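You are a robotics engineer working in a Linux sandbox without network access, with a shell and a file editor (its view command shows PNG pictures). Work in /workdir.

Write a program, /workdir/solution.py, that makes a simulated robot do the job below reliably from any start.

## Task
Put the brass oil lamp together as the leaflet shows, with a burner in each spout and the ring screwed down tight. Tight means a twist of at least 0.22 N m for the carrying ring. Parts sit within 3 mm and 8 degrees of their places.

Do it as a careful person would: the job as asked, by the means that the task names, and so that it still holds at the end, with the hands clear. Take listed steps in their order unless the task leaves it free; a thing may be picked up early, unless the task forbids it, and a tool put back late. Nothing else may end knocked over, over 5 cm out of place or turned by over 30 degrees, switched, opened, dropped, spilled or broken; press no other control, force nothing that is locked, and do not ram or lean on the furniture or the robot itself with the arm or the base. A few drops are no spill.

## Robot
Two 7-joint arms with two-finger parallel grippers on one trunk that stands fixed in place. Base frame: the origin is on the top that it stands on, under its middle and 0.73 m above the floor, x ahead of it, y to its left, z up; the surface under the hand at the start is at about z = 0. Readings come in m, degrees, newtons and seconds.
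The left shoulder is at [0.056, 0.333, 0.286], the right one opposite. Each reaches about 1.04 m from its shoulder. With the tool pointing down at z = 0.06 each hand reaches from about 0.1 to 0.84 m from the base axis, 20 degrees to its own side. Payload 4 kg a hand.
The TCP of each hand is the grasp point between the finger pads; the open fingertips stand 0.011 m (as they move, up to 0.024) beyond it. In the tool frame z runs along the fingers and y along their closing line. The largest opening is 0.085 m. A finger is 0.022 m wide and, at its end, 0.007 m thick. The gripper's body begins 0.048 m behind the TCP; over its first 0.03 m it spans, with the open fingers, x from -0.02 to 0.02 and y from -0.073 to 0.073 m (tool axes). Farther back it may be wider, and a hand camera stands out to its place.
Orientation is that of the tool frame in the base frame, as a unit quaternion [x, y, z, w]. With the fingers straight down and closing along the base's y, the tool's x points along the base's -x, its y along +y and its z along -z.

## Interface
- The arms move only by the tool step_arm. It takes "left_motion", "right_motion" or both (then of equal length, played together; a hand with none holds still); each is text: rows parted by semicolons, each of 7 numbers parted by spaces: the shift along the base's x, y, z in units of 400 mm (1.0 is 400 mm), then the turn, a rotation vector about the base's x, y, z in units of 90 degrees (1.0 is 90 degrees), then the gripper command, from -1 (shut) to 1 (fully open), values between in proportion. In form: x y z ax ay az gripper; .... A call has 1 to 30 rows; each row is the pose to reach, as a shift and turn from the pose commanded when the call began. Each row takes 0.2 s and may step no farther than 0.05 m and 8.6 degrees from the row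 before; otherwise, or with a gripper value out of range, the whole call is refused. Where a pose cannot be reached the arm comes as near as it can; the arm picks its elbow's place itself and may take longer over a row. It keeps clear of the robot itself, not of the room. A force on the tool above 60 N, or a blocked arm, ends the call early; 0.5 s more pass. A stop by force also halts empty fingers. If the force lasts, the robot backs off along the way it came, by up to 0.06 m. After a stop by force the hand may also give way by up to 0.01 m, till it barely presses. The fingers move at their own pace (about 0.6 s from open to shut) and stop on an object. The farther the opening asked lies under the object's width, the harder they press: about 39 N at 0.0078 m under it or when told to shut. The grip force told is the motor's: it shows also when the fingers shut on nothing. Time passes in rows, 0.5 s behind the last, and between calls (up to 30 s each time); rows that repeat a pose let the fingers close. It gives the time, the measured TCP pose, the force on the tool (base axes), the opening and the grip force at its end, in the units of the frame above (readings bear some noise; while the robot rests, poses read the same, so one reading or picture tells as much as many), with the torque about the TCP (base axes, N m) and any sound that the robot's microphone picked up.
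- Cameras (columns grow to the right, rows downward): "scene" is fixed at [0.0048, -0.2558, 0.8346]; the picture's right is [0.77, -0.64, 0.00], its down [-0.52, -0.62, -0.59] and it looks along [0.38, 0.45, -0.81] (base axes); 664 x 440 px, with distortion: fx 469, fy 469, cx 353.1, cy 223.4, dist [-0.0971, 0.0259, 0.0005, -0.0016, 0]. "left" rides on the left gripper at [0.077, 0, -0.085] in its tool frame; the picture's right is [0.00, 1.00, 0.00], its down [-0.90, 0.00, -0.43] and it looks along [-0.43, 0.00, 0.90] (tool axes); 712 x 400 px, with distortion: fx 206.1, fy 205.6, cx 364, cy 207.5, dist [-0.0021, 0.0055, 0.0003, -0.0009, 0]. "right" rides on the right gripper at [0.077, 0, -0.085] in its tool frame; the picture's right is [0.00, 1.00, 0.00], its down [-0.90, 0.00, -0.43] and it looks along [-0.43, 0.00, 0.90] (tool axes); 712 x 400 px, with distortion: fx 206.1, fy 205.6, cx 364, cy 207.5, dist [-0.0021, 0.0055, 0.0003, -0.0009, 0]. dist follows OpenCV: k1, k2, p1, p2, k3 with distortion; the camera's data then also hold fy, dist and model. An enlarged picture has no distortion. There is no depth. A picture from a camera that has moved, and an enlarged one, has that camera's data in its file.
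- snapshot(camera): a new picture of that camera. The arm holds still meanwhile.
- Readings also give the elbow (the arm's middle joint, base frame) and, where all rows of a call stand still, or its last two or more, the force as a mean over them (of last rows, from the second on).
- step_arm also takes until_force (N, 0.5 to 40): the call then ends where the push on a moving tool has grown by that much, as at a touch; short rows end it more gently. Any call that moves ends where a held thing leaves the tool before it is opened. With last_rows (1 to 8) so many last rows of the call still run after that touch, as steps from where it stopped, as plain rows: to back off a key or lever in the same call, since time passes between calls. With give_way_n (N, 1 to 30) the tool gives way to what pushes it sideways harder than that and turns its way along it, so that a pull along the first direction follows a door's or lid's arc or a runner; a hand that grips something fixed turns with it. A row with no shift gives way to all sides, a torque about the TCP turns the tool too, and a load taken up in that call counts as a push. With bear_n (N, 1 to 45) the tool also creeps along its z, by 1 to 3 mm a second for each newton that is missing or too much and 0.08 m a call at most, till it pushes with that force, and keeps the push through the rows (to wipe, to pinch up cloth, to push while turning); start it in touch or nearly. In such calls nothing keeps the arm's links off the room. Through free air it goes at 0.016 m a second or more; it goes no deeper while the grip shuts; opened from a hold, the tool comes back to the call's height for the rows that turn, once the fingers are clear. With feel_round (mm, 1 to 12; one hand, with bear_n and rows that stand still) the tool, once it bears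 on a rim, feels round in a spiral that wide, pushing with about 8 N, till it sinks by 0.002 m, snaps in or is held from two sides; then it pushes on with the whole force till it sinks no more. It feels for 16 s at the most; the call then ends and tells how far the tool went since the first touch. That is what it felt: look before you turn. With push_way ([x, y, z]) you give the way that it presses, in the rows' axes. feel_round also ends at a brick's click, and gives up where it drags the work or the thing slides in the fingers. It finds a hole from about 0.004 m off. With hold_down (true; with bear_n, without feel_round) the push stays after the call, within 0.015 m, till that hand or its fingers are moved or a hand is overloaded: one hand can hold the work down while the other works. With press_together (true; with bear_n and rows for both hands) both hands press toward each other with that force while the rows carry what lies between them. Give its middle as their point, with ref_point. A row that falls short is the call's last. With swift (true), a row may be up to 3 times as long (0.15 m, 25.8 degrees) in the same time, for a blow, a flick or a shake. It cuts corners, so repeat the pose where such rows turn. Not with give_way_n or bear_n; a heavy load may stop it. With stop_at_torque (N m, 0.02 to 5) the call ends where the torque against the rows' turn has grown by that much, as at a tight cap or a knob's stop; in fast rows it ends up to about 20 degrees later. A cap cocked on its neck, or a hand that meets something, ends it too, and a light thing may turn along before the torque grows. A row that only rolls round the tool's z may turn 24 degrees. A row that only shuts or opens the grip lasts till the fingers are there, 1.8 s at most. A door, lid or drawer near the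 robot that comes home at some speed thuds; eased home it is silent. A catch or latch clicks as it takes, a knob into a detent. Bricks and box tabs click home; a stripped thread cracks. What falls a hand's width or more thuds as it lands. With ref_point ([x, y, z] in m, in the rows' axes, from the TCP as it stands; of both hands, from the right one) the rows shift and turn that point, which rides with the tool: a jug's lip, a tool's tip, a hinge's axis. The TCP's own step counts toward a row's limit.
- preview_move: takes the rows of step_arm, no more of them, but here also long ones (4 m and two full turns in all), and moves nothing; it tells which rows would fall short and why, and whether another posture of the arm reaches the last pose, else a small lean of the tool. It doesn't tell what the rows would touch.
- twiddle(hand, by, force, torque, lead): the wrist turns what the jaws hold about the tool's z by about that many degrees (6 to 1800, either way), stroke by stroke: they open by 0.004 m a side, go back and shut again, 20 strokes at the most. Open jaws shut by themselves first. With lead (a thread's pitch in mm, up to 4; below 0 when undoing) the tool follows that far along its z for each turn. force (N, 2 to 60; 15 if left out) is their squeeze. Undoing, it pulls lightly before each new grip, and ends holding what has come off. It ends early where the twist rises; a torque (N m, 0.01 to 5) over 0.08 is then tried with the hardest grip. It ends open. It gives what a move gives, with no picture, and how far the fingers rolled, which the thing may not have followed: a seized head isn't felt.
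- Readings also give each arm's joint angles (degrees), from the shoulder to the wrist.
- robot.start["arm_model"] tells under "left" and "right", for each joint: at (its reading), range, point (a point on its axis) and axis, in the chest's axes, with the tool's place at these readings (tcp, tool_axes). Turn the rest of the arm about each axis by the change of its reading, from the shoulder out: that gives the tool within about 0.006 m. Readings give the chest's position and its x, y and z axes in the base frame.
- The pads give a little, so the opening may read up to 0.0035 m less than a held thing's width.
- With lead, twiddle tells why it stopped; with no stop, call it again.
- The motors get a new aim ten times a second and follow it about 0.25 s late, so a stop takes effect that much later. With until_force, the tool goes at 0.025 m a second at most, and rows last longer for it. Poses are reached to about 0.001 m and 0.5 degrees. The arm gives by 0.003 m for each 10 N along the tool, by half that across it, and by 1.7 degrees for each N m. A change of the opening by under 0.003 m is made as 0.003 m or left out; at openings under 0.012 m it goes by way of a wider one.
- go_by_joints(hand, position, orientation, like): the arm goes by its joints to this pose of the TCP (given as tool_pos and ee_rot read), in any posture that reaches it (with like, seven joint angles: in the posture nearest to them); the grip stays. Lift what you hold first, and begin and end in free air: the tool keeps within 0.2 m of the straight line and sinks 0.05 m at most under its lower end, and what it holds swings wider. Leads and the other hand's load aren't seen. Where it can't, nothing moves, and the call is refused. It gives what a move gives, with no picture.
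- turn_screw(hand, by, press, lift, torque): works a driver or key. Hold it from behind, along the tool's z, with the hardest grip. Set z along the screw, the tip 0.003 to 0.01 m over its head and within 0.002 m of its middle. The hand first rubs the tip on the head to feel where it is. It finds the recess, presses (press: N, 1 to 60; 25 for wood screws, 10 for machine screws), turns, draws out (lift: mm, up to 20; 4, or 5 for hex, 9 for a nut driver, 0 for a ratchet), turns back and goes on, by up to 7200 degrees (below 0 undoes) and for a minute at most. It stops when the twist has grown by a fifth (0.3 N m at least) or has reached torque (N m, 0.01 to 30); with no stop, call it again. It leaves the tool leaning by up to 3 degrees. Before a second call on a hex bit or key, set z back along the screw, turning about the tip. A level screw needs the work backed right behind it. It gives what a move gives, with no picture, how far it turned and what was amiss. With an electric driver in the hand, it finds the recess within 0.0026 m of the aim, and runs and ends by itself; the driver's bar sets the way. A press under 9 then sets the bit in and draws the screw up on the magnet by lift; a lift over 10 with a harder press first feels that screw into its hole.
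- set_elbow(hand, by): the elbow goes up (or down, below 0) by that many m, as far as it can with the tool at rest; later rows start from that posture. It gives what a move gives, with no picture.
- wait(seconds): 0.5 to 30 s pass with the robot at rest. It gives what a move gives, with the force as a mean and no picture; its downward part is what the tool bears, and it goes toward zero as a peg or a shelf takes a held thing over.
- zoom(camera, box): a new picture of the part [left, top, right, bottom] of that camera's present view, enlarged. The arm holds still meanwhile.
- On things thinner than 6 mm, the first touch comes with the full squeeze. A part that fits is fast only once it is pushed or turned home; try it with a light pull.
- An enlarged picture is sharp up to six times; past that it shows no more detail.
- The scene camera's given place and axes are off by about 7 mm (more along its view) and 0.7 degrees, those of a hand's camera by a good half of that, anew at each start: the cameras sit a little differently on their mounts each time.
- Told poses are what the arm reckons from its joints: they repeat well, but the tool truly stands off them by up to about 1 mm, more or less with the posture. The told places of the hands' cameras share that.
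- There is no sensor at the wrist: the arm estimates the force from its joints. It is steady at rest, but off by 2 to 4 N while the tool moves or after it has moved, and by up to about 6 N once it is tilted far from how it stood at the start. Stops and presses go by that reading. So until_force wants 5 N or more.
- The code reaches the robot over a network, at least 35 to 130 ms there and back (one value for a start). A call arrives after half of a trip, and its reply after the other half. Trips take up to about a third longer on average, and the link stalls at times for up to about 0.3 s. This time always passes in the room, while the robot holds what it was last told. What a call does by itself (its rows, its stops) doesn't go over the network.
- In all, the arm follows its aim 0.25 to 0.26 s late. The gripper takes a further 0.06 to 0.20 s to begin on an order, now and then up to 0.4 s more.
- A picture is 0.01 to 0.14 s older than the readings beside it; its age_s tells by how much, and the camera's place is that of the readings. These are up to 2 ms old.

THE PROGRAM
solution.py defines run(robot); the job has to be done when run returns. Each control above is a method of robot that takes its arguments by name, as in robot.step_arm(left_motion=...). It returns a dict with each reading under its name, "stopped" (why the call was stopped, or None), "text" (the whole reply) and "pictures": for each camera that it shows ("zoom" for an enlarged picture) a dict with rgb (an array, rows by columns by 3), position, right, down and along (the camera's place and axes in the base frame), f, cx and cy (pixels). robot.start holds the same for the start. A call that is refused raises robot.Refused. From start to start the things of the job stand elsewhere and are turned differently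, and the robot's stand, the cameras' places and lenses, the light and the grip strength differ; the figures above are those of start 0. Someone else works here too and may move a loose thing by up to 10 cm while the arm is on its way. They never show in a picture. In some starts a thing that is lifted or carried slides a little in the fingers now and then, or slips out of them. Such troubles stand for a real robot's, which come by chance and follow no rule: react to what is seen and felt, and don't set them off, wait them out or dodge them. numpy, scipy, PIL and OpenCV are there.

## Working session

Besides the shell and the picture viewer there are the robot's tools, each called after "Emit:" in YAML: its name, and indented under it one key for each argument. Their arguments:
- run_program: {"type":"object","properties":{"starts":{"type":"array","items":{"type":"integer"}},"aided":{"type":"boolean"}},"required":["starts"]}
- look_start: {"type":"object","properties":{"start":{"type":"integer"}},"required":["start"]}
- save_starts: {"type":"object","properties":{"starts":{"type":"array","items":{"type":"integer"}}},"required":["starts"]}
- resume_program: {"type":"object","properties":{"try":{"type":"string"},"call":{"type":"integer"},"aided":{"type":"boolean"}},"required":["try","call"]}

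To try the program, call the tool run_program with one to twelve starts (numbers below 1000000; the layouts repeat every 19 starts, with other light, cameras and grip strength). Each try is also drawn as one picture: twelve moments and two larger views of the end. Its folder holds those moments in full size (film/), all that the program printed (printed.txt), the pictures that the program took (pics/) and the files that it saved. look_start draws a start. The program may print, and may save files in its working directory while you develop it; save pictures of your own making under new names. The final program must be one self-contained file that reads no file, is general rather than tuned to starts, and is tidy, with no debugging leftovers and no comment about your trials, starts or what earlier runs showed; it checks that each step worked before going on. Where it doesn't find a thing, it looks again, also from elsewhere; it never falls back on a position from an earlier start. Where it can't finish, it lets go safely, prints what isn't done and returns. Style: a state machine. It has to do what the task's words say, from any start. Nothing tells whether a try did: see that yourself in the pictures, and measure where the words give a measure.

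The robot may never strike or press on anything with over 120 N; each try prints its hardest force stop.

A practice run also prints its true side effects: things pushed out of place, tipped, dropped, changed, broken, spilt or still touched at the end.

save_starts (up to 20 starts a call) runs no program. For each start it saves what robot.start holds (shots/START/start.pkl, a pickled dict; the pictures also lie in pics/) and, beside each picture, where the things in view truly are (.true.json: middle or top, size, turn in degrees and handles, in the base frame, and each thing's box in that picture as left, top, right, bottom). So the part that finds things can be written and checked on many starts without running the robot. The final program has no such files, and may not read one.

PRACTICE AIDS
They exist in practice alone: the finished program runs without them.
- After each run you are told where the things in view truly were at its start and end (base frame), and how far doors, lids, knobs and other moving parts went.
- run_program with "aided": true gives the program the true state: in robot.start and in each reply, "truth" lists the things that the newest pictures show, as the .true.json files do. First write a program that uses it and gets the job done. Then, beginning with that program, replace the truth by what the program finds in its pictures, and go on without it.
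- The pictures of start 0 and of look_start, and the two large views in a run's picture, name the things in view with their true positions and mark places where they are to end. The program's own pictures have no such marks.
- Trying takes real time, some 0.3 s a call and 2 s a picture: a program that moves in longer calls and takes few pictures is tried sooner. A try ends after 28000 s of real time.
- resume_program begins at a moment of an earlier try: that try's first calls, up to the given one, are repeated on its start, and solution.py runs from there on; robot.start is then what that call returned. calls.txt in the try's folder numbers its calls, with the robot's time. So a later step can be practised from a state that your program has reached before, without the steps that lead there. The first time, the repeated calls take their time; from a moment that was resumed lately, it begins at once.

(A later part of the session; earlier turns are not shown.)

```bash
cd /workdir && ./lg 040 'gauge|TROUBLE' ; grep -n "on lamp? burner\|== INSERT\|lower\|wiggle\|in hand burner\|plan " runs/040_start40/log.txt | head -150
```

```text
 0.0 0 0 == CLEAR
 8.7 4 3 travel right 17 0 1.7 [ 74. -16. 110. 85. 15. 89. -8.] miss 6 None
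 17.3 8 5 travel left 33 0 0.1 [-18. 9. 39. 85. -6. 88. 13.] miss 4 None
 17.3 8 5 == SURVEY
 20.9 10 7 travel left 7 0 0.1 [ 9. -6. 8. 92. 1. 95. -1.] miss 2 None
 23.7 13 12 travel left 5 0 0.1 [ 30. 12. -5. 72. 1. 96. -34.] miss 5 None
 26.9 18 17 travel left 3 0 0.0 [ 37. 14. -8. 87. 2. 79. -46.] miss 1 None
 29.4 20 19 travel left 5 0 0.1 [ 56. 35. -16. 56. 9. 90. -39.] miss 1 None
 34.2 23 21 travel left 17 0 0.1 [ 48. 18. -38. 92. 34. 86. 59.] miss 1 None
 42.6 28 24 travel left 32 0 0.0 [ 29. 44. -0. 44. -25. 92. -90.] miss 2 None
 45.3 30 26 travel left 6 0 0.0 [ 26. 9. -2. 100. -26. 73. -80.] miss 2 None
 49.1 32 28 travel left 12 0 0.1 [ 56. 35. -18. 56. 10. 90. -40.] miss 1 None
 49.1 34 29 calibrate left [-0.73 -1.39 2.37] mm [0.64 0.04 0.15] deg [393.26 -70.45 0.87] 0.9773869346733668
 49.1 34 29 bias [-0. -0.28 1.42]
 55.1 36 30 travel left 20 0 0.0 [-25. 9. 31. 85. -4. 88. 11.] miss 1 None
 59.2 39 32 travel right 3 0 0.2 [ 58. -11. 47. 92. 8. 96. -11.] miss 4 None
 62.0 42 37 travel right 5 0 0.3 [ 65. 13. 42. 74. -9. 96. -24.] miss 2 None
 64.8 45 42 travel right 4 0 0.2 [ 76. 17. 29. 84. -8. 81. -16.] miss 2 None
 67.2 47 44 travel right 5 0 0.0 [ 61. 3. 39. 100. -2. 77. -22.] miss 3 None
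 72.6 51 46 travel right 20 0 0.3 [ 88. -4. 20. 114. 27. 76. 73.] miss 4 None
 75.3 53 48 travel right 6 0 0.1 [77. 30. 23. 72. 14. 79. 91.] miss 3 None
 77.0 55 50 jump right [74.8 17.7 23.3 70.6 17.5 89.3 98.1] [ 33.76 40.18 -12.2 27.39 8.51 112.84 -69.82]
 88.2 60 52 travel right 4 0 7.6 [ 20. 49. -19. 37. -9. 107. -66.] miss 1 None
 91.0 63 54 travel right 6 0 0.3 [ -6. 4. -13. 106. -22. 81. -61.] miss 2 None
 91.0 65 55 calibrate right [ 2.39 -2.52 -12.12] mm [-0.27 -0.1 -0.07] deg [392.57 -71.75 1.37] 0.9821314613911933
 91.0 65 55 bias [ 0.1 -0.7 0.99]
 91.0 74 55 found font [333.74 188.42 38.17] 0
 91.0 76 55 found shade holder [ 409.14 -366.9 29.22] 8
 91.0 79 55 found dome [486.45 224.14 35.69] 0
 91.0 82 55 found ring [ 298.44 -367.85 8.67] 98
 91.0 84 55 found burner [ 217.45 -193.66 8.79] 91
 91.0 87 55 found burner [ 341.57 -212. 24.18] 1
 91.0 90 55 found burner [ 349.82 -364.77 14.61] 9
 91.0 93 55 found burner [ 198.39 -313.92 18.06] 1
 91.0 93 55 == CHOOSE
 103.3 98 56 travel right 10 0 0.0 [-37. 8. 16. 84. -2. 88. 8.] miss 2 None
 106.7 100 57 travel left 10 0 0.0 [16. 31. -0. 92. 6. 81. 11.] miss 1 None
 109.2 103 59 travel left 5 0 0.0 [ 41. 26. -14. 103. 8. 77. 2.] miss 1 None
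 109.2 105 60 inspect font [(0.99)] [334.06 188.24 39.81] 0.1
 109.2 105 60 == PLAN
 109.2 113 60 grip font 52 cost 1.4 left gap [3.72 6. ] [ 31. 0. 12. 1. 88. 354.] cover 1.00
 109.2 113 60 plan font True left 1.4 [392.57 -71.75 101.37] 0
 109.2 113 60 == PICK
 117.2 117 62 travel left 13 0 0.5 [-29. 42. -42. 111. 1. 54. 124.] miss 7 None
 117.2 119 63 refit font 0.96 0.97 [ 0.17 -0.12 -0.15] 0.1 deg
 119.6 122 65 refit font 0.91 0.96 [ 0.02 0.02 -0.11] 0.0 deg
 123.4 124 67 at grip [-0.89 0.32 0.06] mm [0.26 0.09 0.22] deg [0.2 1.3 0.5]
 125.1 126 68 shut 0.0505 24.0 [ 0.1 1. -0.1] [-0.42 0.33 0.11] mm [ 0.3 -0.04 0.27] deg
 127.4 130 70 in hand font 0.97 [-0.07 -0.35 -0.65] mm [-0.35 0.64 -0.12] deg 0.0505
 127.4 130 70 == AIM
 127.4 130 70 seat cost 0.6 [392.57 -71.75 101.37]
 130.2 133 71 stopped: stopped in row 7 (left hand): the held thing left the tool; the commanded pose is now the measured one [336.1 191.32 224.82] [-0.5 1. -2.3] 0.0188
 130.2 133 71 == RECOVER
 136.1 137 74 == SURVEY
 141.7 140 76 travel left 17 0 0.1 [-40. -1. -38. 87. -0. 94. 3.] miss 7 None
 144.6 143 81 travel left 6 0 0.8 [ 2. 22. -54. 68. 18. 98. -51.] miss 1 None
 149.0 147 86 travel left 13 0 0.0 [-64. 10. -16. 83. 3. 88. 2.] miss 5 None
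 152.6 149 88 travel right 7 0 0.0 [-10. -2. -9. 88. -0. 94. 1.] miss 1 None
 155.5 153 93 travel right 6 0 0.3 [ 18. 16. -26. 68. 7. 97. -42.] miss 1 None
 155.5 158 97 found font [330.54 175.6 38.45] 0
 155.5 158 97 == CHOOSE
 162.3 161 98 travel right 13 0 0.0 [-34. 8. 20. 85. -3. 88. 9.] miss 1 None
 166.6 163 99 travel left 15 0 0.7 [ 10. 38. -49. 92. 28. 89. -6.] miss 2 None
 169.7 166 101 travel left 8 0 0.3 [-17. 31. -37. 100. 10. 78. -23.] miss 1 None
 169.7 166 102 inspect font [(0.97)] [330.68 175.58 39.37] 0.2
 169.7 166 102 == PLAN
 169.7 168 102 grip font 52 cost 2.0 left gap [3.65 6. ] [ 32. 0. 14. 1. 35. 252.] cover 1.00
 169.7 168 102 plan font True left 2.0 [392.57 -71.75 101.37] 0
 169.7 168 102 == PICK
 175.7 172 104 jump left [-34.2 4.4 -34.4 82.3 2.4 93.9 0.1] [ 76.03 7.82 52.52 80.34 -6.22 94.86 -161.11]
 188.3 179 108 travel left 1 8 0.7 [ 59. 49. 40. 93. -18. 79. -150.] miss 3 None
 188.3 179 109 refit font 0.83 0.93 [ 0.38 -0.26 -0.04] 0.0 deg
 190.4 182 111 refit font 0.93 0.93 [ 0.07 -0.09 0.03] 0.0 deg
 194.2 184 113 at grip [-0.07 -0.09 0.03] mm [0.39 0.11 0.26] deg [-0.4 0.3 0.6]
 196.1 186 114 shut 0.0505 24.0 [-0.4 0.1 1. ] [-0.19 -0.1 -0.04] mm [0.33 0.25 0.24] deg
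 198.4 191 116 in hand font 0.94 [-0.11 0.07 -0.25] mm [-0.31 -0.13 -0.14] deg 0.0505
 198.4 191 116 == AIM
 198.4 191 116 seat cost 0.8 [392.57 -71.75 101.37]
 204.7 199 117 travel left 21 0 0.5 [ 80. 39. 25. 68. 16. 85. -107.] miss 2 None
 212.9 213 123 refit foot 0.85 0.96 [0.5 0.68 0.14] 0.2 deg
 212.9 213 123 lamp [0.21 0.61 0.14] 0.0 deg
 212.9 217 124 in hand font 0.94 [-4.18 -0.14 7.86] mm [0.14 2.91 0.23] deg 0.0502
 212.9 217 124 == AIM
 212.9 217 124 seat cost 0.4 [392.78 -71.14 101.52]
 217.9 221 125 travel left 2 0 0.5 [ 78. 40. 27. 62. 11. 91. -109.] miss 1 None
 226.3 234 131 refit foot 0.96 0.96 [ 0.2 0.27 -0.03] 0.2 deg
 226.3 234 131 lamp [-0.04 0.28 -0.03] 0.0 deg
 226.3 236 132 in hand font 0.89 [-0.16 0. -0.23] mm [ 0.09 0.68 -0.09] deg 0.0502
 226.3 236 132 == INSERT
 230.8 241 134 stopped: touch [391.9 -72.18 261.82] [ 0.7 -0.9 0.5] 0.0502
 230.8 241 134 lower 110.0 -> 122.8 [ 0.01 -0.27] [ 0.7 -0.9 0.5] [-0.06 0.28 0.06]
 230.8 242 135 in hand font 0.93 [ 0.45 -0.04 0.21] mm [-0. 0.35 0.01] deg 0.0502
 237.1 250 141 wiggle 5 [-0.11 -1.21 -1.7 ] [-0.3 -0.3 -0.8]
 240.0 254 143 lower 110.0 -> 111.4 [ 0.35 -1.3 ] [-0.7 0. 4.6] [-0.12 0.27 0.18]
 241.3 255 144 stopped: touch [391.9 -73.48 246.72] [ 0.2 -0.9 1.8] 0.0502
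 241.3 255 144 lower 100.0 -> 107.7 [ 0.34 -1.08] [ 0.2 -0.9 1.8] [-0.12 0.13 0.19]
 241.3 257 145 in hand font 0.93 [-0.55 -0.04 -0.05] mm [ 0.14 -0.38 -0.04] deg 0.0502
 243.7 259 147 wiggle 1 [-0.12 0.34 -2.8 ] [-2. 0.9 1.6]
 246.1 263 149 lower 100.0 -> 101.6 [-0.24 -1.17] [-0.6 0.6 0.9] [-0.2 0.21 -0.01]
 248.6 266 150 stopped: touch [391.9 -73.08 210.42] [ 0. -0.6 0.2] 0.0502
 248.6 266 150 lower 10.0 -> 71.2 [-0.14 -1.27] [ 0. -0.6 0.2] [-0.06 0.15 0.1 ]
 248.6 268 151 in hand font 0.94 [0.34 0.15 0.12] mm [ 0. -0.36 0.01] deg 0.0502
 252.0 273 154 wiggle 2 [ 0.36 0.29 -1.3 ] [ 0.3 0.7 -1.1]
 256.6 280 156 lower 10.0 -> 9.6 [ 0.16 -0.88] [-1.8 1.1 0.8] [-0.1 -0.02 0.02]
 256.6 281 157 in hand font 0.95 [ 0.08 0.15 -0.11] mm [ 0.03 -0.26 0. ] deg 0.0505
 261.2 288 158 stopped: touch [392. -72.78 139.42] [0.4 0. 0.6] 0.0502
 261.2 288 158 lower -6.0 -> 0.4 [ 0.3 -0.93] [0.4 0. 0.6] [-0.04 0.27 0.09]
 261.2 288 158 == RELEASE
 268.7 293 161 travel left 12 0 0.1 [ 36. 28. 20. 75. -34. 74. -101.] miss 1 None
 280.1 301 164 travel left 47 0 0.0 [ 37. 4. -28. 107. 28. 62. 104.] miss 4 None
 282.8 304 166 travel left 6 0 0.3 [ 79. 36. -22. 80. 58. 82. 65.] miss 6 None
 282.8 305 167 refit foot 0.94 0.96 [ 0.25 0.38 -0.9 ] 0.1 deg
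 282.8 305 167 lamp [ 0.25 0.38 -0.9 ] 0.0 deg
 282.8 305 167 on lamp? font 0.97 1.00 [393.7 -70.61 100.9 ] -82
 282.8 305 167 on lamp? burner 0.46 0.41 [ 402.36 -136.97 124.61] -82
 282.8 305 167 on lamp? burner 0.40 0.39 [459.86 -61.91 124.54] 8
 282.8 305 167 on lamp? burner 0.31 0.12 [384.64 -4.26 124.76] 97
 282.8 305 167 on lamp? burner 0.37 0.32 [327.03 -79.52 124.71] -173
 282.8 305 167 on lamp? dome 0.43 0.32 [392.96 -71.36 146.07] -0
 282.8 305 167 == CHOOSE
 292.6 312 169 travel left 34 0 0.0 [-18. 9. 39. 85. -6. 88. 13.] miss 1 None
 299.0 317 172 travel right 15 7 0.3 [ 20. 30. -22. 123. 22. 56. 1.] miss 2 None
 302.9 321 176 travel right 6 3 0.9 [ 36. 29. -31. 128. 14. 53. -19.] miss 1 None
 302.9 322 177 inspect burner [(0.97)] [ 216.9 -194.32 8.78] 90.3
 302.9 322 177 == PLAN
 302.9 323 177 grip burner 16 cost 14.0 left gap [3.25 2.73] [ 24. 1. 4. 7. 45. 222.] cover 0.59
 302.9 324 177 grip burner 16 cost 10.9 left gap [3.58 3.86] [-85. 0. 4. -5. 226. 40.] cover 0.79
 302.9 326 177 grip burner 16 cost 9.6 left gap [3.68 3.36] [-85. 1. 3. 4. 227. 288.] cover 0.76
 302.9 328 177 grip burner 16 cost 11.6 left gap [2.85 3.07] [-83. 1. 3. 4. 222. 217.] cover 0.80
 302.9 328 177 plan burner True left 9.6 [384.96 -4.74 125.03] 0
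 302.9 328 177 == PICK
 314.4 334 178 travel right 21 0 0.0 [-23. 9. 33. 85. -4. 88. 11.] miss 1 None
 326.9 342 183 travel left 33 8 0.3 [ 63. 44. -24. 86. 27. 52. 82.] miss 1 None
 326.9 343 184 refit burner 0.93 0.96 [0.11 1.07 0.71] 7.6 deg
 328.7 345 186 refit burner 0.93 0.94 [-0.06 0.08 -0.11] 0.9 deg
 332.1 347 188 at grip [ 0.2 -0.08 -0.03] mm [-0.09 -0.27 -0.06] deg [-0.1 0.5 2.3]
 333.3 348 189 shut 0.0152 23.5 [0.2 0.4 1.7] [ 0.29 -0.79 -0.21] mm [ 0.26 0.3 -0.09] deg
 335.7 351 191 in hand burner 0.94 [ 0.57 -0.04 0.64] mm [0. 1.19 0.01] deg 0.0152
 335.7 351 191 == AIM
 335.7 352 191 seat cost 2.8 [384.96 -4.74 125.03]
 344.8 361 194 travel left 28 5 0.8 [-12. 67. -33. 90. -44. 78. 140.] miss 1 None
 353.4 371 200 refit font 0.97 0.95 [ 0.07 -0.29 -1. ] 0.2 deg
 353.4 371 200 lamp [ 0.27 -0.25 -1.09] -0.2 deg
 353.4 372 201 in hand burner 0.87 [-0.99 -0.03 -0.72] mm [-0. -0.9 -0.06] deg 0.0152
 353.4 372 201 == INSERT
 362.6 379 204 stopped: touch [397.6 12.42 150.42] [-1.1 2.2 -1.4] 0.0152
 362.6 379 204 lower -6.0 -> -0.5 [0.23 0.11] [-1.1 2.2 -1.4] [-0.26 0.27 0.27]
 362.6 379 204 == RELEASE
 372.1 384 207 travel left 21 0 0.0 [ 25. 5. -41. 107. 29. 62. 102.] miss 1 None
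 374.9 386 209 travel left 7 0 0.3 [ 59. 36. -32. 64. 44. 83. 90.] miss 1 None
 383.5 391 212 travel left 33 0 0.0 [ 10. 34. 1. 79. -42. 88. -59.] miss 1 None
 383.5 392 213 refit foot 0.96 0.97 [0.21 0.27 1.09] 0.1 deg
 383.5 392 213 lamp [0.21 0.27 1.09] 0.0 deg
 383.5 392 213 on lamp? font 0.97 1.00 [393.99 -70.69 100.87] -83
 383.5 392 213 on lamp? burner 0.44 0.39 [ 402.27 -137.13 124.6 ] -82
 383.5 392 213 on lamp? burner 0.33 0.37 [459.65 -62.08 124.49] 8
 383.5 392 213 on lamp? burner 0.86 0.89 [385.03 -5.2 124.67] 97
 383.5 392 213 on lamp? burner 0.27 0.16 [326.94 -79.17 124.99] -173
 383.5 392 213 on lamp? dome 0.40 0.31 [393.42 -70.36 145.35] 0
 383.5 392 213 == CHOOSE
 388.9 395 214 travel left 15 0 0.0 [-29. 8. 25. 85. -3. 87. 9.] miss 1 None
 395.8 399 217 travel right 10 7 0.0 [ 20. 32. -7. 106. 6. 68. -0.] miss 1 None
 400.7 403 221 travel right 10 4 0.0 [ 4. 26. 6. 122. -17. 56. -16.] miss 1 None
 400.7 404 222 inspect burner [(0.85)] [ 340.71 -212.3 24.16] 0.1
 400.7 404 222 == PLAN
 400.7 405 222 grip burner 16 cost 2.8 right gap [4.22 3.9 ] [ -7. 0. 6. 2. 134. 66.] cover 0.79
 400.7 405 222 plan burner True right 2.8 [ 402.61 -136.66 124.75] 0
 400.7 405 222 == PICK
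 408.5 410 226 travel right 8 5 0.3 [ 17. 23. -3. 120. -1. 43. -19.] miss 1 None
 408.5 411 227 refit burner 0.85 0.87 [-0.05 0.04 -0.01] 1.8 deg
 410.3 412 229 refit burner 0.89 0.86 [-0.02 -0.02 0.05] 3.8 deg
 413.8 414 231 at grip [-0.57 -0.05 -0.25] mm [-0.15 -0.33 0.35] deg [ 1.2 1.3 -0.9]
 415.1 415 232 shut 0.0155 24.4 [ 1.4 1.3 -0.7] [-0.49 -0.05 -0.36] mm [-0.15 -0.22 0.24] deg
 417.5 418 234 in hand burner 0.89 [0.47 0.34 0.42] mm [ 0.08 0.62 -0.01] deg 0.0155
 417.5 418 234 == AIM
 417.5 418 234 seat cost 0.4 [ 402.61 -136.66 124.75]
 422.9 424 237 travel right 12 3 0.0 [ 23. 24. -5. 98. -1. 65. -28.] miss 1 None
 430.7 434 243 refit font 0.95 0.90 [-1.19 -0.98 0.23] 0.2 deg
 430.7 434 243 lamp [-1.23 -1. 0.11] -0.1 deg
 430.7 435 244 in hand burner 0.94 [-0.17 -0.11 -0.04] mm [ 0.05 0.14 -0.01] deg 0.0155
 430.7 435 244 == INSERT
 438.4 441 246 stopped: touch [ 406.8 -137.6 164.69] [ 2.9 2.2 -0.2] 0.0155
 438.4 441 246 lower -6.0 -> 0.1 [ 0.91 -0.33] [ 2.9 2.2 -0.2] [-0.2 0.43 0.09]
 438.4 441 246 == RELEASE
 449.0 448 249 travel right 27 0 0.1 [ 42. 18. -37. 92. 38. 71. 90.] miss 1 None
 461.0 455 252 travel right 50 0 0.7 [ 5. -8. -7. 118. -12. 48. -156.] miss 3 None
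 464.5 457 254 travel right 9 0 0.0 [-12. 27. -2. 93. -45. 76. -61.] miss 1 None
 464.5 459 255 refit foot 0.96 0.97 [ 0.41 -0.3 0.38] 0.0 deg
 464.5 459 255 lamp [ 0.41 -0.3 0.38] 0.0 deg
 464.5 459 255 on lamp? font 0.96 0.99 [393.14 -71.57 101.45] -82
 464.5 459 255 on lamp? burner 0.78 0.89 [ 401.99 -137.37 125.25] -83
 464.5 460 255 on lamp? burner 0.36 0.39 [459.02 -63.13 125.13] 7
 464.5 460 255 on lamp? burner 0.90 0.90 [384.22 -6.28 125.04] 97
 464.5 460 255 on lamp? burner 0.38 0.14 [326.33 -80.68 125.27] -172
 464.5 460 255 on lamp? dome 0.45 0.32 [391.8 -72.07 146.74] -0
 464.5 460 255 == CHOOSE
 468.7 462 256 travel right 9 0 0.0 [ -7. 34. -3. 108. -10. 62. -20.] miss 1 None
 470.8 464 258 travel right 3 0 0.0 [-22. 30. 1. 115. -4. 59. -3.] miss 1 None
 470.8 465 259 inspect burner [(0.86)] [ 349.46 -364.02 17.95] 0.1
 470.8 465 259 == PLAN
 470.8 467 259 grip burner 16 cost 4.1 right gap [2.91 4.33] [ 14. 1. 4. 5. 257. 52.] cover 0.68
 470.8 467 259 plan burner True right 4.1 [459.08 -62.93 125.45] 0
 470.8 467 259 == PICK
 475.4 469 261 travel right 2 0 0.0 [-13. 28. 1. 115. -7. 51. -16.] miss 0 None
 475.4 470 262 refit burner 0.81 0.83 [-0.02 0.05 -0. ] 1.9 deg
 477.4 472 264 refit burner 0.88 0.83 [-0. 0.02 0.09] 4.5 deg
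 480.9 474 266 at grip [ 0.07 -0.39 -0.27] mm [0.27 0.16 0.05] deg [ 1.9 2.3 -1.3]
 482.2 475 267 shut 0.0155 23.8 [ 2. 2.3 -1.2] [ 0.01 -0.33 -0.15] mm [0.27 0.16 0.05] deg
 484.6 477 269 in hand burner 0.94 [0.35 0.28 0.33] mm [-0.01 0.27 0. ] deg 0.0155
 484.6 477 269 == AIM
 484.6 477 269 seat cost 0.7 [459.08 -62.93 125.45]
 491.6 484 272 travel right 21 3 0.1 [ 22. 41. -15. 71. 4. 83. -26.] miss 1 None
 500.6 494 278 refit font 0.93 0.94 [-0.48 -0.57 -0.08] 0.2 deg
 500.6 494 278 lamp [-0.49 -0.54 -0.09] -0.0 deg
 500.6 496 279 in hand burner 0.74 [-0.52 -0.17 -0.34] mm [ 0.03 -0.21 -0.01] deg 0.0152
 500.6 496 279 == INSERT
 511.5 505 283 stopped: touch [468.5 -61.4 165.49] [1.9 3.1 0.6] 0.0152
 511.5 505 283 lower -6.0 -> 0.8 [0.14 0.37] [1.9 3.1 0.6] [-0.57 0.34 0.22]
 511.5 505 283 == RELEASE
 520.8 510 286 travel right 21 0 0.8 [ 62. 29. -39. 95. 49. 98. 38.] miss 1 None
 526.3 513 288 travel right 20 0 2.2 [ 12. 34. -6. 64. -4. 107. -17.] miss 0 None
 530.1 516 290 travel right 12 0 1.4 [-12. -2. 11. 132. -42. 75. -46.] miss 2 None
 530.1 517 291 refit foot 0.94 0.94 [0.63 0.63 0.2 ] 0.0 deg
 530.1 517 291 lamp [0.63 0.63 0.2 ] 0.0 deg
 530.1 517 291 on lamp? font 0.95 1.00 [393.18 -71.56 101.6 ] -83
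 530.1 517 291 on lamp? burner 0.92 0.90 [ 401.96 -137.35 125.02] -83
 530.1 517 291 on lamp? burner 0.86 0.89 [459.13 -62.99 125.13] 7
< truncated lines 228-415 >
...ing 44 cost 6.4 right gap [4.55 2.65] [ 46. 1. 3. 8. 184. 243.] cover 0.63
 882.2 836 457 grip ring 44 cost 6.1 right gap [4.18 2.72] [119. 1. 3. -8. 98. 434.] cover 0.61
 882.2 836 457 plan ring False right 6.1 [ 348.3 -508.15 12.16] 98
 882.2 836 457 == PICK
 903.6 847 459 jump right [-27.6 4.1 23.6 87.4 153.4 -91.7 -83.8] [-32.71 2.44 -0.14 83.58 0.55 99.12 5.33]
 918.9 855 461 travel right 8 0 0.0 [-36. 33. -5. 111. 5. 56. 0.] miss 1 None
 918.9 855 462 refit ring 0.96 0.95 [-0.21 0.06 0.49] 0.1 deg
 920.8 857 464 refit ring 0.97 0.95 [-0.03 0.07 -0. ] 0.0 deg
 924.6 859 466 at grip [-0.39 -0.02 0.33] mm [ 0.05 0.44 -0.09] deg [ 2.2 2.5 -0.8]
 926.7 861 467 shut 0.0439 23.4 [ 2. 2.3 -0.7] [-0.22 -0.02 0.15] mm [0.1 0.55 0.01] deg
 929.0 863 469 in hand ring 0.98 [0.13 0.02 0.21] mm [-0.12 -0.55 -0.12] deg 0.0439
 929.0 863 469 == AIM
 929.0 863 469 seat cost 1.6 [ 348.3 -508.15 12.16]
 933.0 867 470 travel right 12 0 0.6 [-28. 34. -10. 126. 52. 34. 36.] miss 1 None
 933.0 868 471 in hand ring 0.98 [-0.05 0.14 -0.08] mm [-0.1 0.16 -0.04] deg 0.0439
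 933.0 868 471 == INSERT
 938.0 872 474 stopped: touch [ 328.6 -545.7 29.29] [ 2.3 3.3 -1.5] 0.0439
 938.0 872 474 lower -9.0 -> 1.9 [-0.26 0.11] [ 2.3 3.3 -1.5] [-0.5 0.4 0.06]
 938.0 872 474 == RELEASE
 941.8 874 476 == CHOOSE
 944.2 876 477 travel right 5 0 0.0 [-22. 27. -13. 120. 26. 56. 21.] miss 1 None
 946.5 878 479 travel right 4 0 0.0 [-31. 37. -8. 98. 28. 64. 37.] miss 1 None
 946.5 879 480 inspect ring [(0.96)] [ 333.92 -536.35 9.46] 97.8
 946.5 879 480 == PLAN
 946.5 880 480 grip ring 44 cost 4.6 right gap [2.43 5.29] [-74. 1. 5. -7. 280. 46.] cover 0.80
 946.5 880 480 plan ring False right 4.6 [ 380. -508.15 0. ] 0
 946.5 880 480 == PICK
 954.0 883 482 travel right 20 0 0.0 [-53. 33. 10. 114. -32. 52. -30.] miss 1 None
 954.0 884 483 refit ring 0.94 0.95 [-0.26 0.38 0.25] 0.1 deg
 955.9 886 485 refit ring 0.95 0.95 [-0.09 0.04 -0.08] 0.0 deg
 959.7 888 487 at grip [-0.28 -0.5 0.64] mm [ 0.15 -0.14 0.07] deg [ 2.4 2.3 -0.7]
 961.3 889 488 shut 0.0439 24.4 [ 1. 3.1 -1.2] [-0.27 -0.28 0.09] mm [-0.02 0.14 0.1 ] deg
 963.6 892 490 in hand ring 0.97 [0.26 0.08 0.25] mm [ 0.37 -0.12 0.01] deg 0.0439
 963.6 892 490 == AIM
 963.6 892 490 seat cost 2.6 [ 380. -508.15 0. ]
 970.2 899 491 travel right 25 0 2.7 [-90. 85. -52. 81. -0. 82. 126.] miss 2 None
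 970.2 900 492 in hand ring 0.97 [-0.51 -0.04 -0.32] mm [0.08 0.1 0. ] deg 0.0439
 970.2 900 492 == INSERT
 977.1 906 496 stopped: touch [ 375.8 -526.9 40.89] [ 1.3 1.7 -1.1] 0.0439
 977.1 906 496 lower -9.0 -> 0.5 [ 0.33 -0.51] [ 1.3 1.7 -1.1] [ 0.36 -0.11 0.15]
 977.1 906 496 == RELEASE
 980.8 908 498 == CHOOSE
 983.6 910 499 travel right 7 0 1.4 [-79. 52. -50. 89. 18. 70. 118.] miss 2 None
 987.3 912 501 travel right 11 0 0.1 [-28. 33. -20. 100. 28. 72. 24.] miss 2 None
 987.3 913 502 inspect ring [(0.98)] [ 380.67 -508.34 32.84] 0.1
 987.3 913 502 == PLAN
 987.3 914 502 grip ring 8 cost 0.4 right gap [3.18 6. ] [ 0. 0. 22. 0. 272. 85.] cover 1.00
 987.3 914 502 plan ring True right 0.4 [392.89 -71.82 211.2 ] 0
 987.3 914 502 == PICK
 992.5 917 504 travel right 7 0 0.0 [-42. 24. -17. 116. 10. 42. 5.] miss 1 None
 992.5 918 505 refit ring 0.95 0.97 [-0.28 0.05 0.2 ] 0.1 deg
 994.4 919 507 refit ring 0.97 0.97 [ 0.02 0.02 -0.09] 0.0 deg
 998.7 922 509 at grip [-0.77 -0.12 -0.96] mm [-0.08 -0.3 0.21] deg [ 1.9 2.8 -0.9]
1000.1 923 510 shut 0.0076 24.3 [ 1.3 3.2 -0.9] [-0.43 -0.41 -0.86] mm [ 0.3 -0. 0.1] deg
1002.4 927 512 in hand ring 0.97 [-0.01 0.11 0.02] mm [-0.24 0.7 -0.03] deg 0.0076
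1002.4 927 512 == AIM
1002.4 927 512 seat cost 1.8 [392.89 -71.82 211.2 ]
1012.8 943 516 travel right 35 2 0.5 [ -2. 27. -62. 87. 24. 80. 119.] miss 2 None
1022.0 956 522 refit foot 0.99 0.96 [-0.18 0.01 -0.55] 0.1 deg
1022.0 956 522 lamp [-0.35 0.12 -0.55] 0.0 deg
1022.0 957 523 in hand ring 0.94 [-0.19 -0.22 8.08] mm [ 0.13 -3.02 0. ] deg 0.0076
1022.0 957 523 == INSERT
1027.2 964 525 stopped: touch [392.6 -64.4 287.99] [ 1.5 1.8 -1.1] 0.0076
1027.2 964 525 lower 3.0 -> 11.4 [-0.05 7.42] [ 1.5 1.8 -1.1] [-0.41 0.34 0.07]
1035.0 974 530 stopped: touch [391.6 -71.6 287.99] [ 1.7 1.9 -1. ] 0.0076
1035.0 974 530 lower 0.0 -> 12.0 [-1.44 -0.17] [ 1.7 1.9 -1. ] [-0.32 0.33 0.07]
1036.9 979 532 wiggle 1 [ 3.06 0.41 -1.8 ] [ 2.8 2.2 -3.1]
1040.2 986 534 stopped: touch [394.3 -72. 280.69] [-1. 1.4 -2.9] 0.0079
1040.2 986 534 lower 0.0 -> 4.7 [ 1.39 -0.44] [-1. 1.4 -2.9] [-0.37 0.16 0.17]
1040.2 986 534 == SCREW
1043.0 995 535 turned 70 total 70 z 280.4 wrist -60 [-2.2 -2.7 11.1] [-0.25 0.7 0.21] 0.0079
1043.0 995 535 == SCREW
1046.9 999 538 before [ 1.3 1.6 -1.7]
1048.3 1001 539 regrip [-0.2 -0.2 -1.5]
1057.0 1026 540 turned 187 total 257 z 280.3 wrist 116 [-3.5 1.1 9.9] [-0.58 0.33 0.11] 0.0079
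1057.0 1026 540 == SCREW
1067.1 1034 544 before [ 2.1 2.6 -0.3]
1068.7 1036 545 regrip [2.6 2.4 0.2]
1077.1 1058 546 turned 182 total 439 z 280.3 wrist 116 [-2.6 2. 11.9] [-0.52 0.22 0.03] 0.0079
1077.1 1058 546 == SCREW
1087.2 1065 550 before [ 2.5 1.6 -1.9]
1088.5 1067 551 regrip [ 1.6 1.8 -1.8]
1095.3 1086 552 turned 182 total 621 z 279.1 wrist 118 [-2.2 1. 11.8] [-0.25 0.37 0.08] 0.0079
1095.3 1086 552 == SCREW
1105.2 1092 556 before [ 3.1 2.3 -1.5]
1106.6 1094 557 regrip [-0.1 2.2 -0.4]
1112.8 1113 558 turned 180 total 801 z 279.1 wrist 118 [-3.1 2.1 10.9] [-0.28 0.08 0.07] 0.0079
1112.8 1113 558 == SCREW
1122.7 1121 562 before [ 2. 1.8 -2.5]
1124.3 1124 563 regrip [ 3.3 2.9 -1.3]
1131.3 1146 564 turned 180 total 982 z 278.5 wrist 118 [-0.5 1.7 11.4] [-0.46 0.2 0.15] 0.0079
1131.3 1146 564 == SCREW
1141.2 1153 568 before [ 1.3 1.7 -0.9]
1142.8 1156 569 regrip [-1.5 1.2 -1.5]
1148.5 1174 570 turned 180 total 1162 z 277.4 wrist 118 [-1.9 0.7 10.1] [-0.15 0.44 0.09] 0.0079
1148.5 1174 570 == SCREW
1158.4 1181 574 before [ 0.9 1.7 -1.1]
1160.0 1184 575 regrip [ 2.2 1.9 -1.8]
1167.8 1209 576 turned 180 total 1342 z 276.6 wrist 118 [-0.2 -1.1 12.3] [-0.36 0.28 0.02] 0.0079
1167.8 1209 576 == SCREW
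1177.6 1216 580 before [ 0.5 2.6 -1.1]
1179.0 1219 581 regrip [ 3.2 2.5 -0.4]
1183.5 1232 582 stopped: stopped in row 17 (right hand): the torque grew by the amount asked; the commanded pose is now the measured one [392.5 -71.3 276.39] [ 3.9 3.4 -1
1183.5 1232 582 turned 111 total 1453 z 276.4 wrist 54 [ 3.9 3.4 -1.1] [-0.59 0.38 -0.08] 0.0079
1183.5 1232 582 == TIGHTEN
1186.7 1240 584 turned 2 total 1456 z 276.2 wrist 56 [-1. -0.4 18.7] [-0.59 0.29 0.5 ] 0.0079
1187.6 1242 585 turned 3 total 1459 z 276.2 wrist 58 [-0.3 -1.1 18.2] [-0.54 0.45 0.43] 0.0079
1192.1 1246 587 == CHECK
1196.7 1249 590 travel right 11 2 0.0 [ -6. 27. 8. 93. -48. 79. -59.] miss 0 None
1200.5 1252 594 travel right 6 2 1.4 [-11. -2. 12. 132. -42. 75. -46.] miss 2 None
1211.7 1258 597 travel right 46 0 0.2 [ 38. 20. -44. 92. 40. 73. 88.] miss 2 None
1211.7 1259 598 refit foot 0.95 0.94 [0.54 0.55 0.38] 0.2 deg
1211.7 1259 598 lamp [0.54 0.55 0.38] 0.0 deg
1211.7 1260 598 on lamp? font 0.95 0.99 [393.7 -70.88 101.68] -83
1211.7 1260 598 on lamp? burner 0.81 0.89 [ 401.67 -136.89 125.1 ] -83
1211.7 1260 598 on lamp? burner 0.88 0.95 [459.65 -63.44 125.23] 7
1211.7 1260 598 on lamp? burner 0.87 0.93 [385.93 -5.5 125.2 ] 97
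1211.7 1260 598 on lamp? burner 0.92 0.91 [328.14 -78.56 125.08] -173
1211.7 1260 598 on lamp? dome 0.84 0.99 [393.29 -71.21 147.13] 0
1211.7 1260 598 on lamp? shade holder 0.93 0.93 [392.96 -70.18 187.06] -83
1211.7 1260 598 on lamp? ring 0.90 0.96 [393.16 -71.17 211.19] -18
1216.0 1262 600 travel left 1 0 0.0 [-32. 9. 23. 85. -3. 88. 9.] miss 0 None
1224.6 1267 602 travel right 33 0 0.0 [-30. 8. 24. 85. -3. 88. 10.] miss 1 None
42: 120.5  126  62 plan font True left 1.1 [349.2  -68.08  99.68] 0
56: 154.0  165  82 == INSERT
57: 160.2  172  85    lower 110.0 -> 109.1 [ 0.4  -0.03] [-0.9  3.3 -3.2] [-0.27 -0.18  0.13]
59: 162.0  174  86    lower 100.0 -> 106.4 [ 0.6  -0.43] [-1.4  3.2 -3.5] [-0.15 -0.13  0.27]
61: 169.1  184  93       wiggle 5 [-0.27 -0.02 -2.11] [-2.4  5.5 -3.7]
62: 172.2  188  95    lower 100.0 -> 99.5 [ 0.18 -0.3 ] [-0.8  2.5 -1.6] [ 0.25 -0.1  -0.13]
63: 177.4  195  96    lower 10.0 -> 9.6 [ 0.14 -0.33] [-1.4  2.9 -1.7] [ 0.01 -0.32 -0.02]
66: 182.2  202  98    lower -6.0 -> -0.7 [ 0.27 -0.06] [-0.9  3.6 -2.3] [-0.09 -0.22  0.15]
76: 208.7  222 110    on lamp? burner 0.27 0.19 [ 381.64 -126.71  123.56] -60
77: 208.7  222 110    on lamp? burner 0.36 0.37 [406.35 -35.82 123.4 ] 30
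78: 208.7  222 110    on lamp? burner 0.20 0.02 [315.42 -11.03 123.61] 120
79: 208.7  222 110    on lamp? burner 0.39 0.11 [ 290.7  -102.05  123.82] -150
104: 227.1  272 119 plan burner False left 12.8 [163.    17.28   7.96] 90
113: 291.1  314 134    in hand burner 0.88 [-0.08  0.02 -0.03] mm [ 0.02  0.03 -0.18] deg 0.0156
122: 303.1  329 141    in hand burner 0.92 [-0.13 -0.05 -0.  ] mm [ 0.01 -0.27 -0.07] deg 0.0156
123: 303.1  329 141 == INSERT
125: 309.9  336 145    lower -9.0 -> -0.4 [-0.24 -0.44] [ 0.7  1.9 -1.6] [0.05 0.01 0.  ]
134: 328.2  349 157 plan burner True right 7.8 [ 381.34 -126.68  123.75] 0
143: 369.1  373 172    in hand burner 0.87 [-0.22 -1.02 -0.15] mm [0.01 0.08 0.08] deg 0.0152
149: 388.2  393 183    in hand burner 0.86 [-0.15  0.24 -0.08] mm [-0.    0.19 -0.01] deg 0.0152
150: 388.2  393 183 == INSERT
152: 395.9  399 185    lower -6.0 -> -0.4 [0.1  0.03] [2.2 0.8 1.9] [-0.21 -0.18  0.31]
160: 414.0  412 194    on lamp? burner 0.76 0.88 [ 382.77 -126.45  123.39] -60
161: 414.0  412 194    on lamp? burner 0.26 0.16 [407.3  -35.65 123.85] 30
162: 414.0  412 194    on lamp? burner 0.22 0.08 [316.21 -11.48 123.84] 120
163: 414.0  412 194    on lamp? burner 0.23 0.08 [ 292.16 -102.41  123.89] -150
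190: 426.5  462 202 plan burner False right 8.5 [163.    17.28   7.96] 90
197: 475.7  487 214    in hand burner 0.92 [-0.09 -0.3  -0.07] mm [0.02 0.04 0.04] deg 0.0152
201: 484.3  496 218    in hand burner 0.93 [-0.16 -0.12 -0.14] mm [ 0.03 -0.47  0.07] deg 0.0152
202: 484.3  496 218 == INSERT
204: 488.3  499 220    lower -9.0 -> 0.0 [0.31 0.27] [2.1 1.6 3.2] [-0.31  0.08  0.1 ]
212: 501.3  510 230 plan burner True right 8.7 [406.96 -35.71 124.12] 0
219: 517.1  521 242    in hand burner 0.94 [-0.39 -0.65 -0.03] mm [ 0.   -0.06 -0.04] deg 0.0152
225: 534.9  540 252    in hand burner 0.85 [1.02 0.09 0.74] mm [ 0.01 -0.21 -0.07] deg 0.0152
226: 534.9  540 252 == INSERT
228: 545.2  547 256    lower -6.0 -> -0.6 [-0.09  0.72] [1.8 0.7 3.1] [-0.46 -0.16  0.18]
236: 563.3  558 265    on lamp? burner 0.86 0.90 [ 382.01 -126.52  123.65] -61
237: 563.3  558 265    on lamp? burner 0.34 0.38 [407.13 -36.3  124.21] 29
238: 563.3  558 265    on lamp? burner 0.24 0.06 [316.28 -10.88 124.09] 119
239: 563.3  559 265    on lamp? burner 0.87 0.90 [ 291.33 -101.24  123.7 ] -151
249: 581.0  572 275 plan burner True right 3.5 [406.97 -36.12 124.45] 0
257: 599.4  586 288    in hand burner 0.84 [ 0.2  -0.6   0.27] mm [-0.07  0.14  0.02] deg 0.0152
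263: 615.6  604 298    in hand burner 0.80 [-0.24 -0.06 -0.08] mm [-0.09  0.16  0.03] deg 0.0152
264: 615.6  604 298 == INSERT
266: 625.3  611 301    lower -6.0 -> -0.3 [0.48 0.61] [0.  1.6 2.1] [-0.14  0.13 -0.16]
274: 644.6  623 310    on lamp? burner 0.90 0.91 [ 381.1  -126.67  123.53] -61
275: 644.6  623 310    on lamp? burner 0.93 0.91 [405.73 -36.35 123.95] 29
276: 644.6  623 310    on lamp? burner 0.19 0.04 [315.85 -10.52 124.07] 119
277: 644.6  623 310    on lamp? burner 0.90 0.94 [ 290.81 -101.14  123.7 ] -151
285: 656.3  632 318 plan burner True right 4.3 [315.95 -10.92 124.41] 0
292: 676.5  645 330    in hand burner 0.95 [ 0.62 -0.08  0.53] mm [-0.03  0.02 -0.04] deg 0.0156
298: 691.9  660 340    in hand burner 1.00 [-0.31 -0.14 -0.23] mm [0.03 0.4  0.03] deg 0.0156
299: 691.9  660 340 == INSERT
301: 702.5  668 344    lower -6.0 -> -1.8 [-0.99  0.32] [-1.2  1.   2.1] [ 0.06 -0.04 -0.04]
309: 731.0  685 356    on lamp? burner 0.84 0.89 [ 381.74 -125.69  124.22] -60
310: 731.0  685 356    on lamp? burner 0.92 0.90 [405.38 -35.69 124.29] 30
311: 731.0  686 356    on lamp? burner 0.88 0.92 [315.44 -11.51 124.12] 120
312: 731.0  686 356    on lamp? burner 0.83 0.92 [ 291.39 -101.58  124.05] -150
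321: 746.7  698 365 plan dome True left 0.8 [348.69 -68.27 146.2 ] 0
346: 802.4  739 409    on lamp? burner 0.84 0.86 [ 381.67 -126.33  124.27] -60
347: 802.4  739 409    on lamp? burner 0.79 0.92 [405.71 -35.85 124.04] 30
348: 802.4  739 409    on lamp? burner 0.78 0.92 [315.75 -11.58 123.98] 120
349: 802.4  739 409    on lamp? burner 0.79 0.90 [ 291.84 -102.07  124.1 ] -150
359: 819.1  753 415 plan dome True left 1.1 [348.76 -68.52 146.18] 0
373: 848.3  782 433 == INSERT
374: 852.9  785 435    lower 64.0 -> 63.1 [-0.03  0.5 ] [ 0.6  1.8 -0.4] [-0.11 -0.12 -0.04]
375: 854.9  787 436    lower 54.0 -> 54.8 [0.37 0.3 ] [ 0.6  0.7 -0.1] [0.04 0.28 0.14]
376: 857.9  790 437    lower 10.0 -> 9.6 [-0.23 -0.1 ] [ 0.5 -0.4 -1. ] [ 0.22 -0.12 -0.04]
379: 862.5  796 439    lower -6.0 -> 0.2 [-0.32 -0.  ] [ 0.7 -1.1  1.3] [ 0.45 -0.03  0.03]
387: 882.6  810 448    on lamp? burner 0.95 0.90 [ 381.86 -125.91  123.44] -60
388: 882.6  810 448    on lamp? burner 0.86 0.84 [406.19 -35.68 123.52] 30
389: 882.6  810 448    on lamp? burner 0.90 0.86 [315.88 -11.37 123.63] 120
390: 882.6  810 448    on lamp? burner 0.88 0.87 [ 291.63 -101.61  123.43] -150
400: 902.1  829 457 plan shade holder True right 1.7 [348.82 -68.29 185.46] 0
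414: 934.1  864 475 == INSERT
415: 943.8  873 479    lower 24.0 -> 23.8 [-0.48  0.23] [-0.1 -0.1 -1.6] [-0.06  0.13 -0.08]
417: 945.3  876 480    lower 14.0 -> 21.8 [-0.46  0.11] [0.  0.4 0.8] [-0.11  0.16 -0.09]
419: 953.6  893 487       wiggle 5 [ 0.13 -1.02 -1.8 ] [ 0.4  0.9 -1.1]
420: 956.2  898 489    lower 14.0 -> 13.5 [-0.54 -0.97] [ 0.1  1.3 -0.4] [-0.18  0.07 -0.09]
421: 957.0  899 490    lower 10.0 -> 10.7 [-0.31 -0.72] [ 0.6 -0.3 -0.4] [ 0.13  0.08 -0.01]
424: 964.3  915 493    lower -6.0 -> 0.8 [-0.36 -0.53] [-1.1  0.8  1.2] [-0.2  -0.02 -0.09]
432: 983.1  929 502    on lamp? burner 0.81 0.89 [ 381.84 -126.12  124.24] -60
433: 983.1  930 502    on lamp? burner 0.83 0.92 [405.87 -35.79 124.16] 30
434: 983.1  930 502    on lamp? burner 0.74 0.89 [315.73 -11.59 124.27] 120
435: 983.1  930 502    on lamp? burner 0.83 0.92 [ 291.59 -101.66  123.91] -150
445: 997.2  945 510 plan ring False right 6.5 [ 400.   -482.72    0.  ] 0
457:1028.3  975 526 == INSERT
459:1036.0  982 530    lower -9.0 -> 0.4 [ 0.21 -1.13] [ 2.2 -1.4  0.8] [0.07 0.25 0.42]
467:1045.5  989 536 plan ring True right 0.4 [348.69 -68.52 210.17] 0
481:1083.7 1035 557 == INSERT
483:1089.0 1041 559    lower 3.0 -> 13.5 [0.74 7.21] [-1.1  0.1  1.3] [ 0.01 -0.04 -0.24]
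486:1095.9 1051 562    lower 0.0 -> 4.5 [-0.33 -0.1 ] [0.2 0.5 0.6] [ 0.04  0.16 -0.13]
533:1265.0 1302 629    on lamp? burner 0.55 0.80 [ 381.92 -126.83  123.81] -60
534:1265.0 1302 629    on lamp? burner 0.85 0.89 [405.47 -35.97 124.65] 30
535:1265.0 1303 629    on lamp? burner 0.91 0.93 [315.47 -11.57 123.63] 120
536:1265.0 1303 629    on lamp? burner 0.82 0.91 [ 291.39 -101.85  123.59] -150
```

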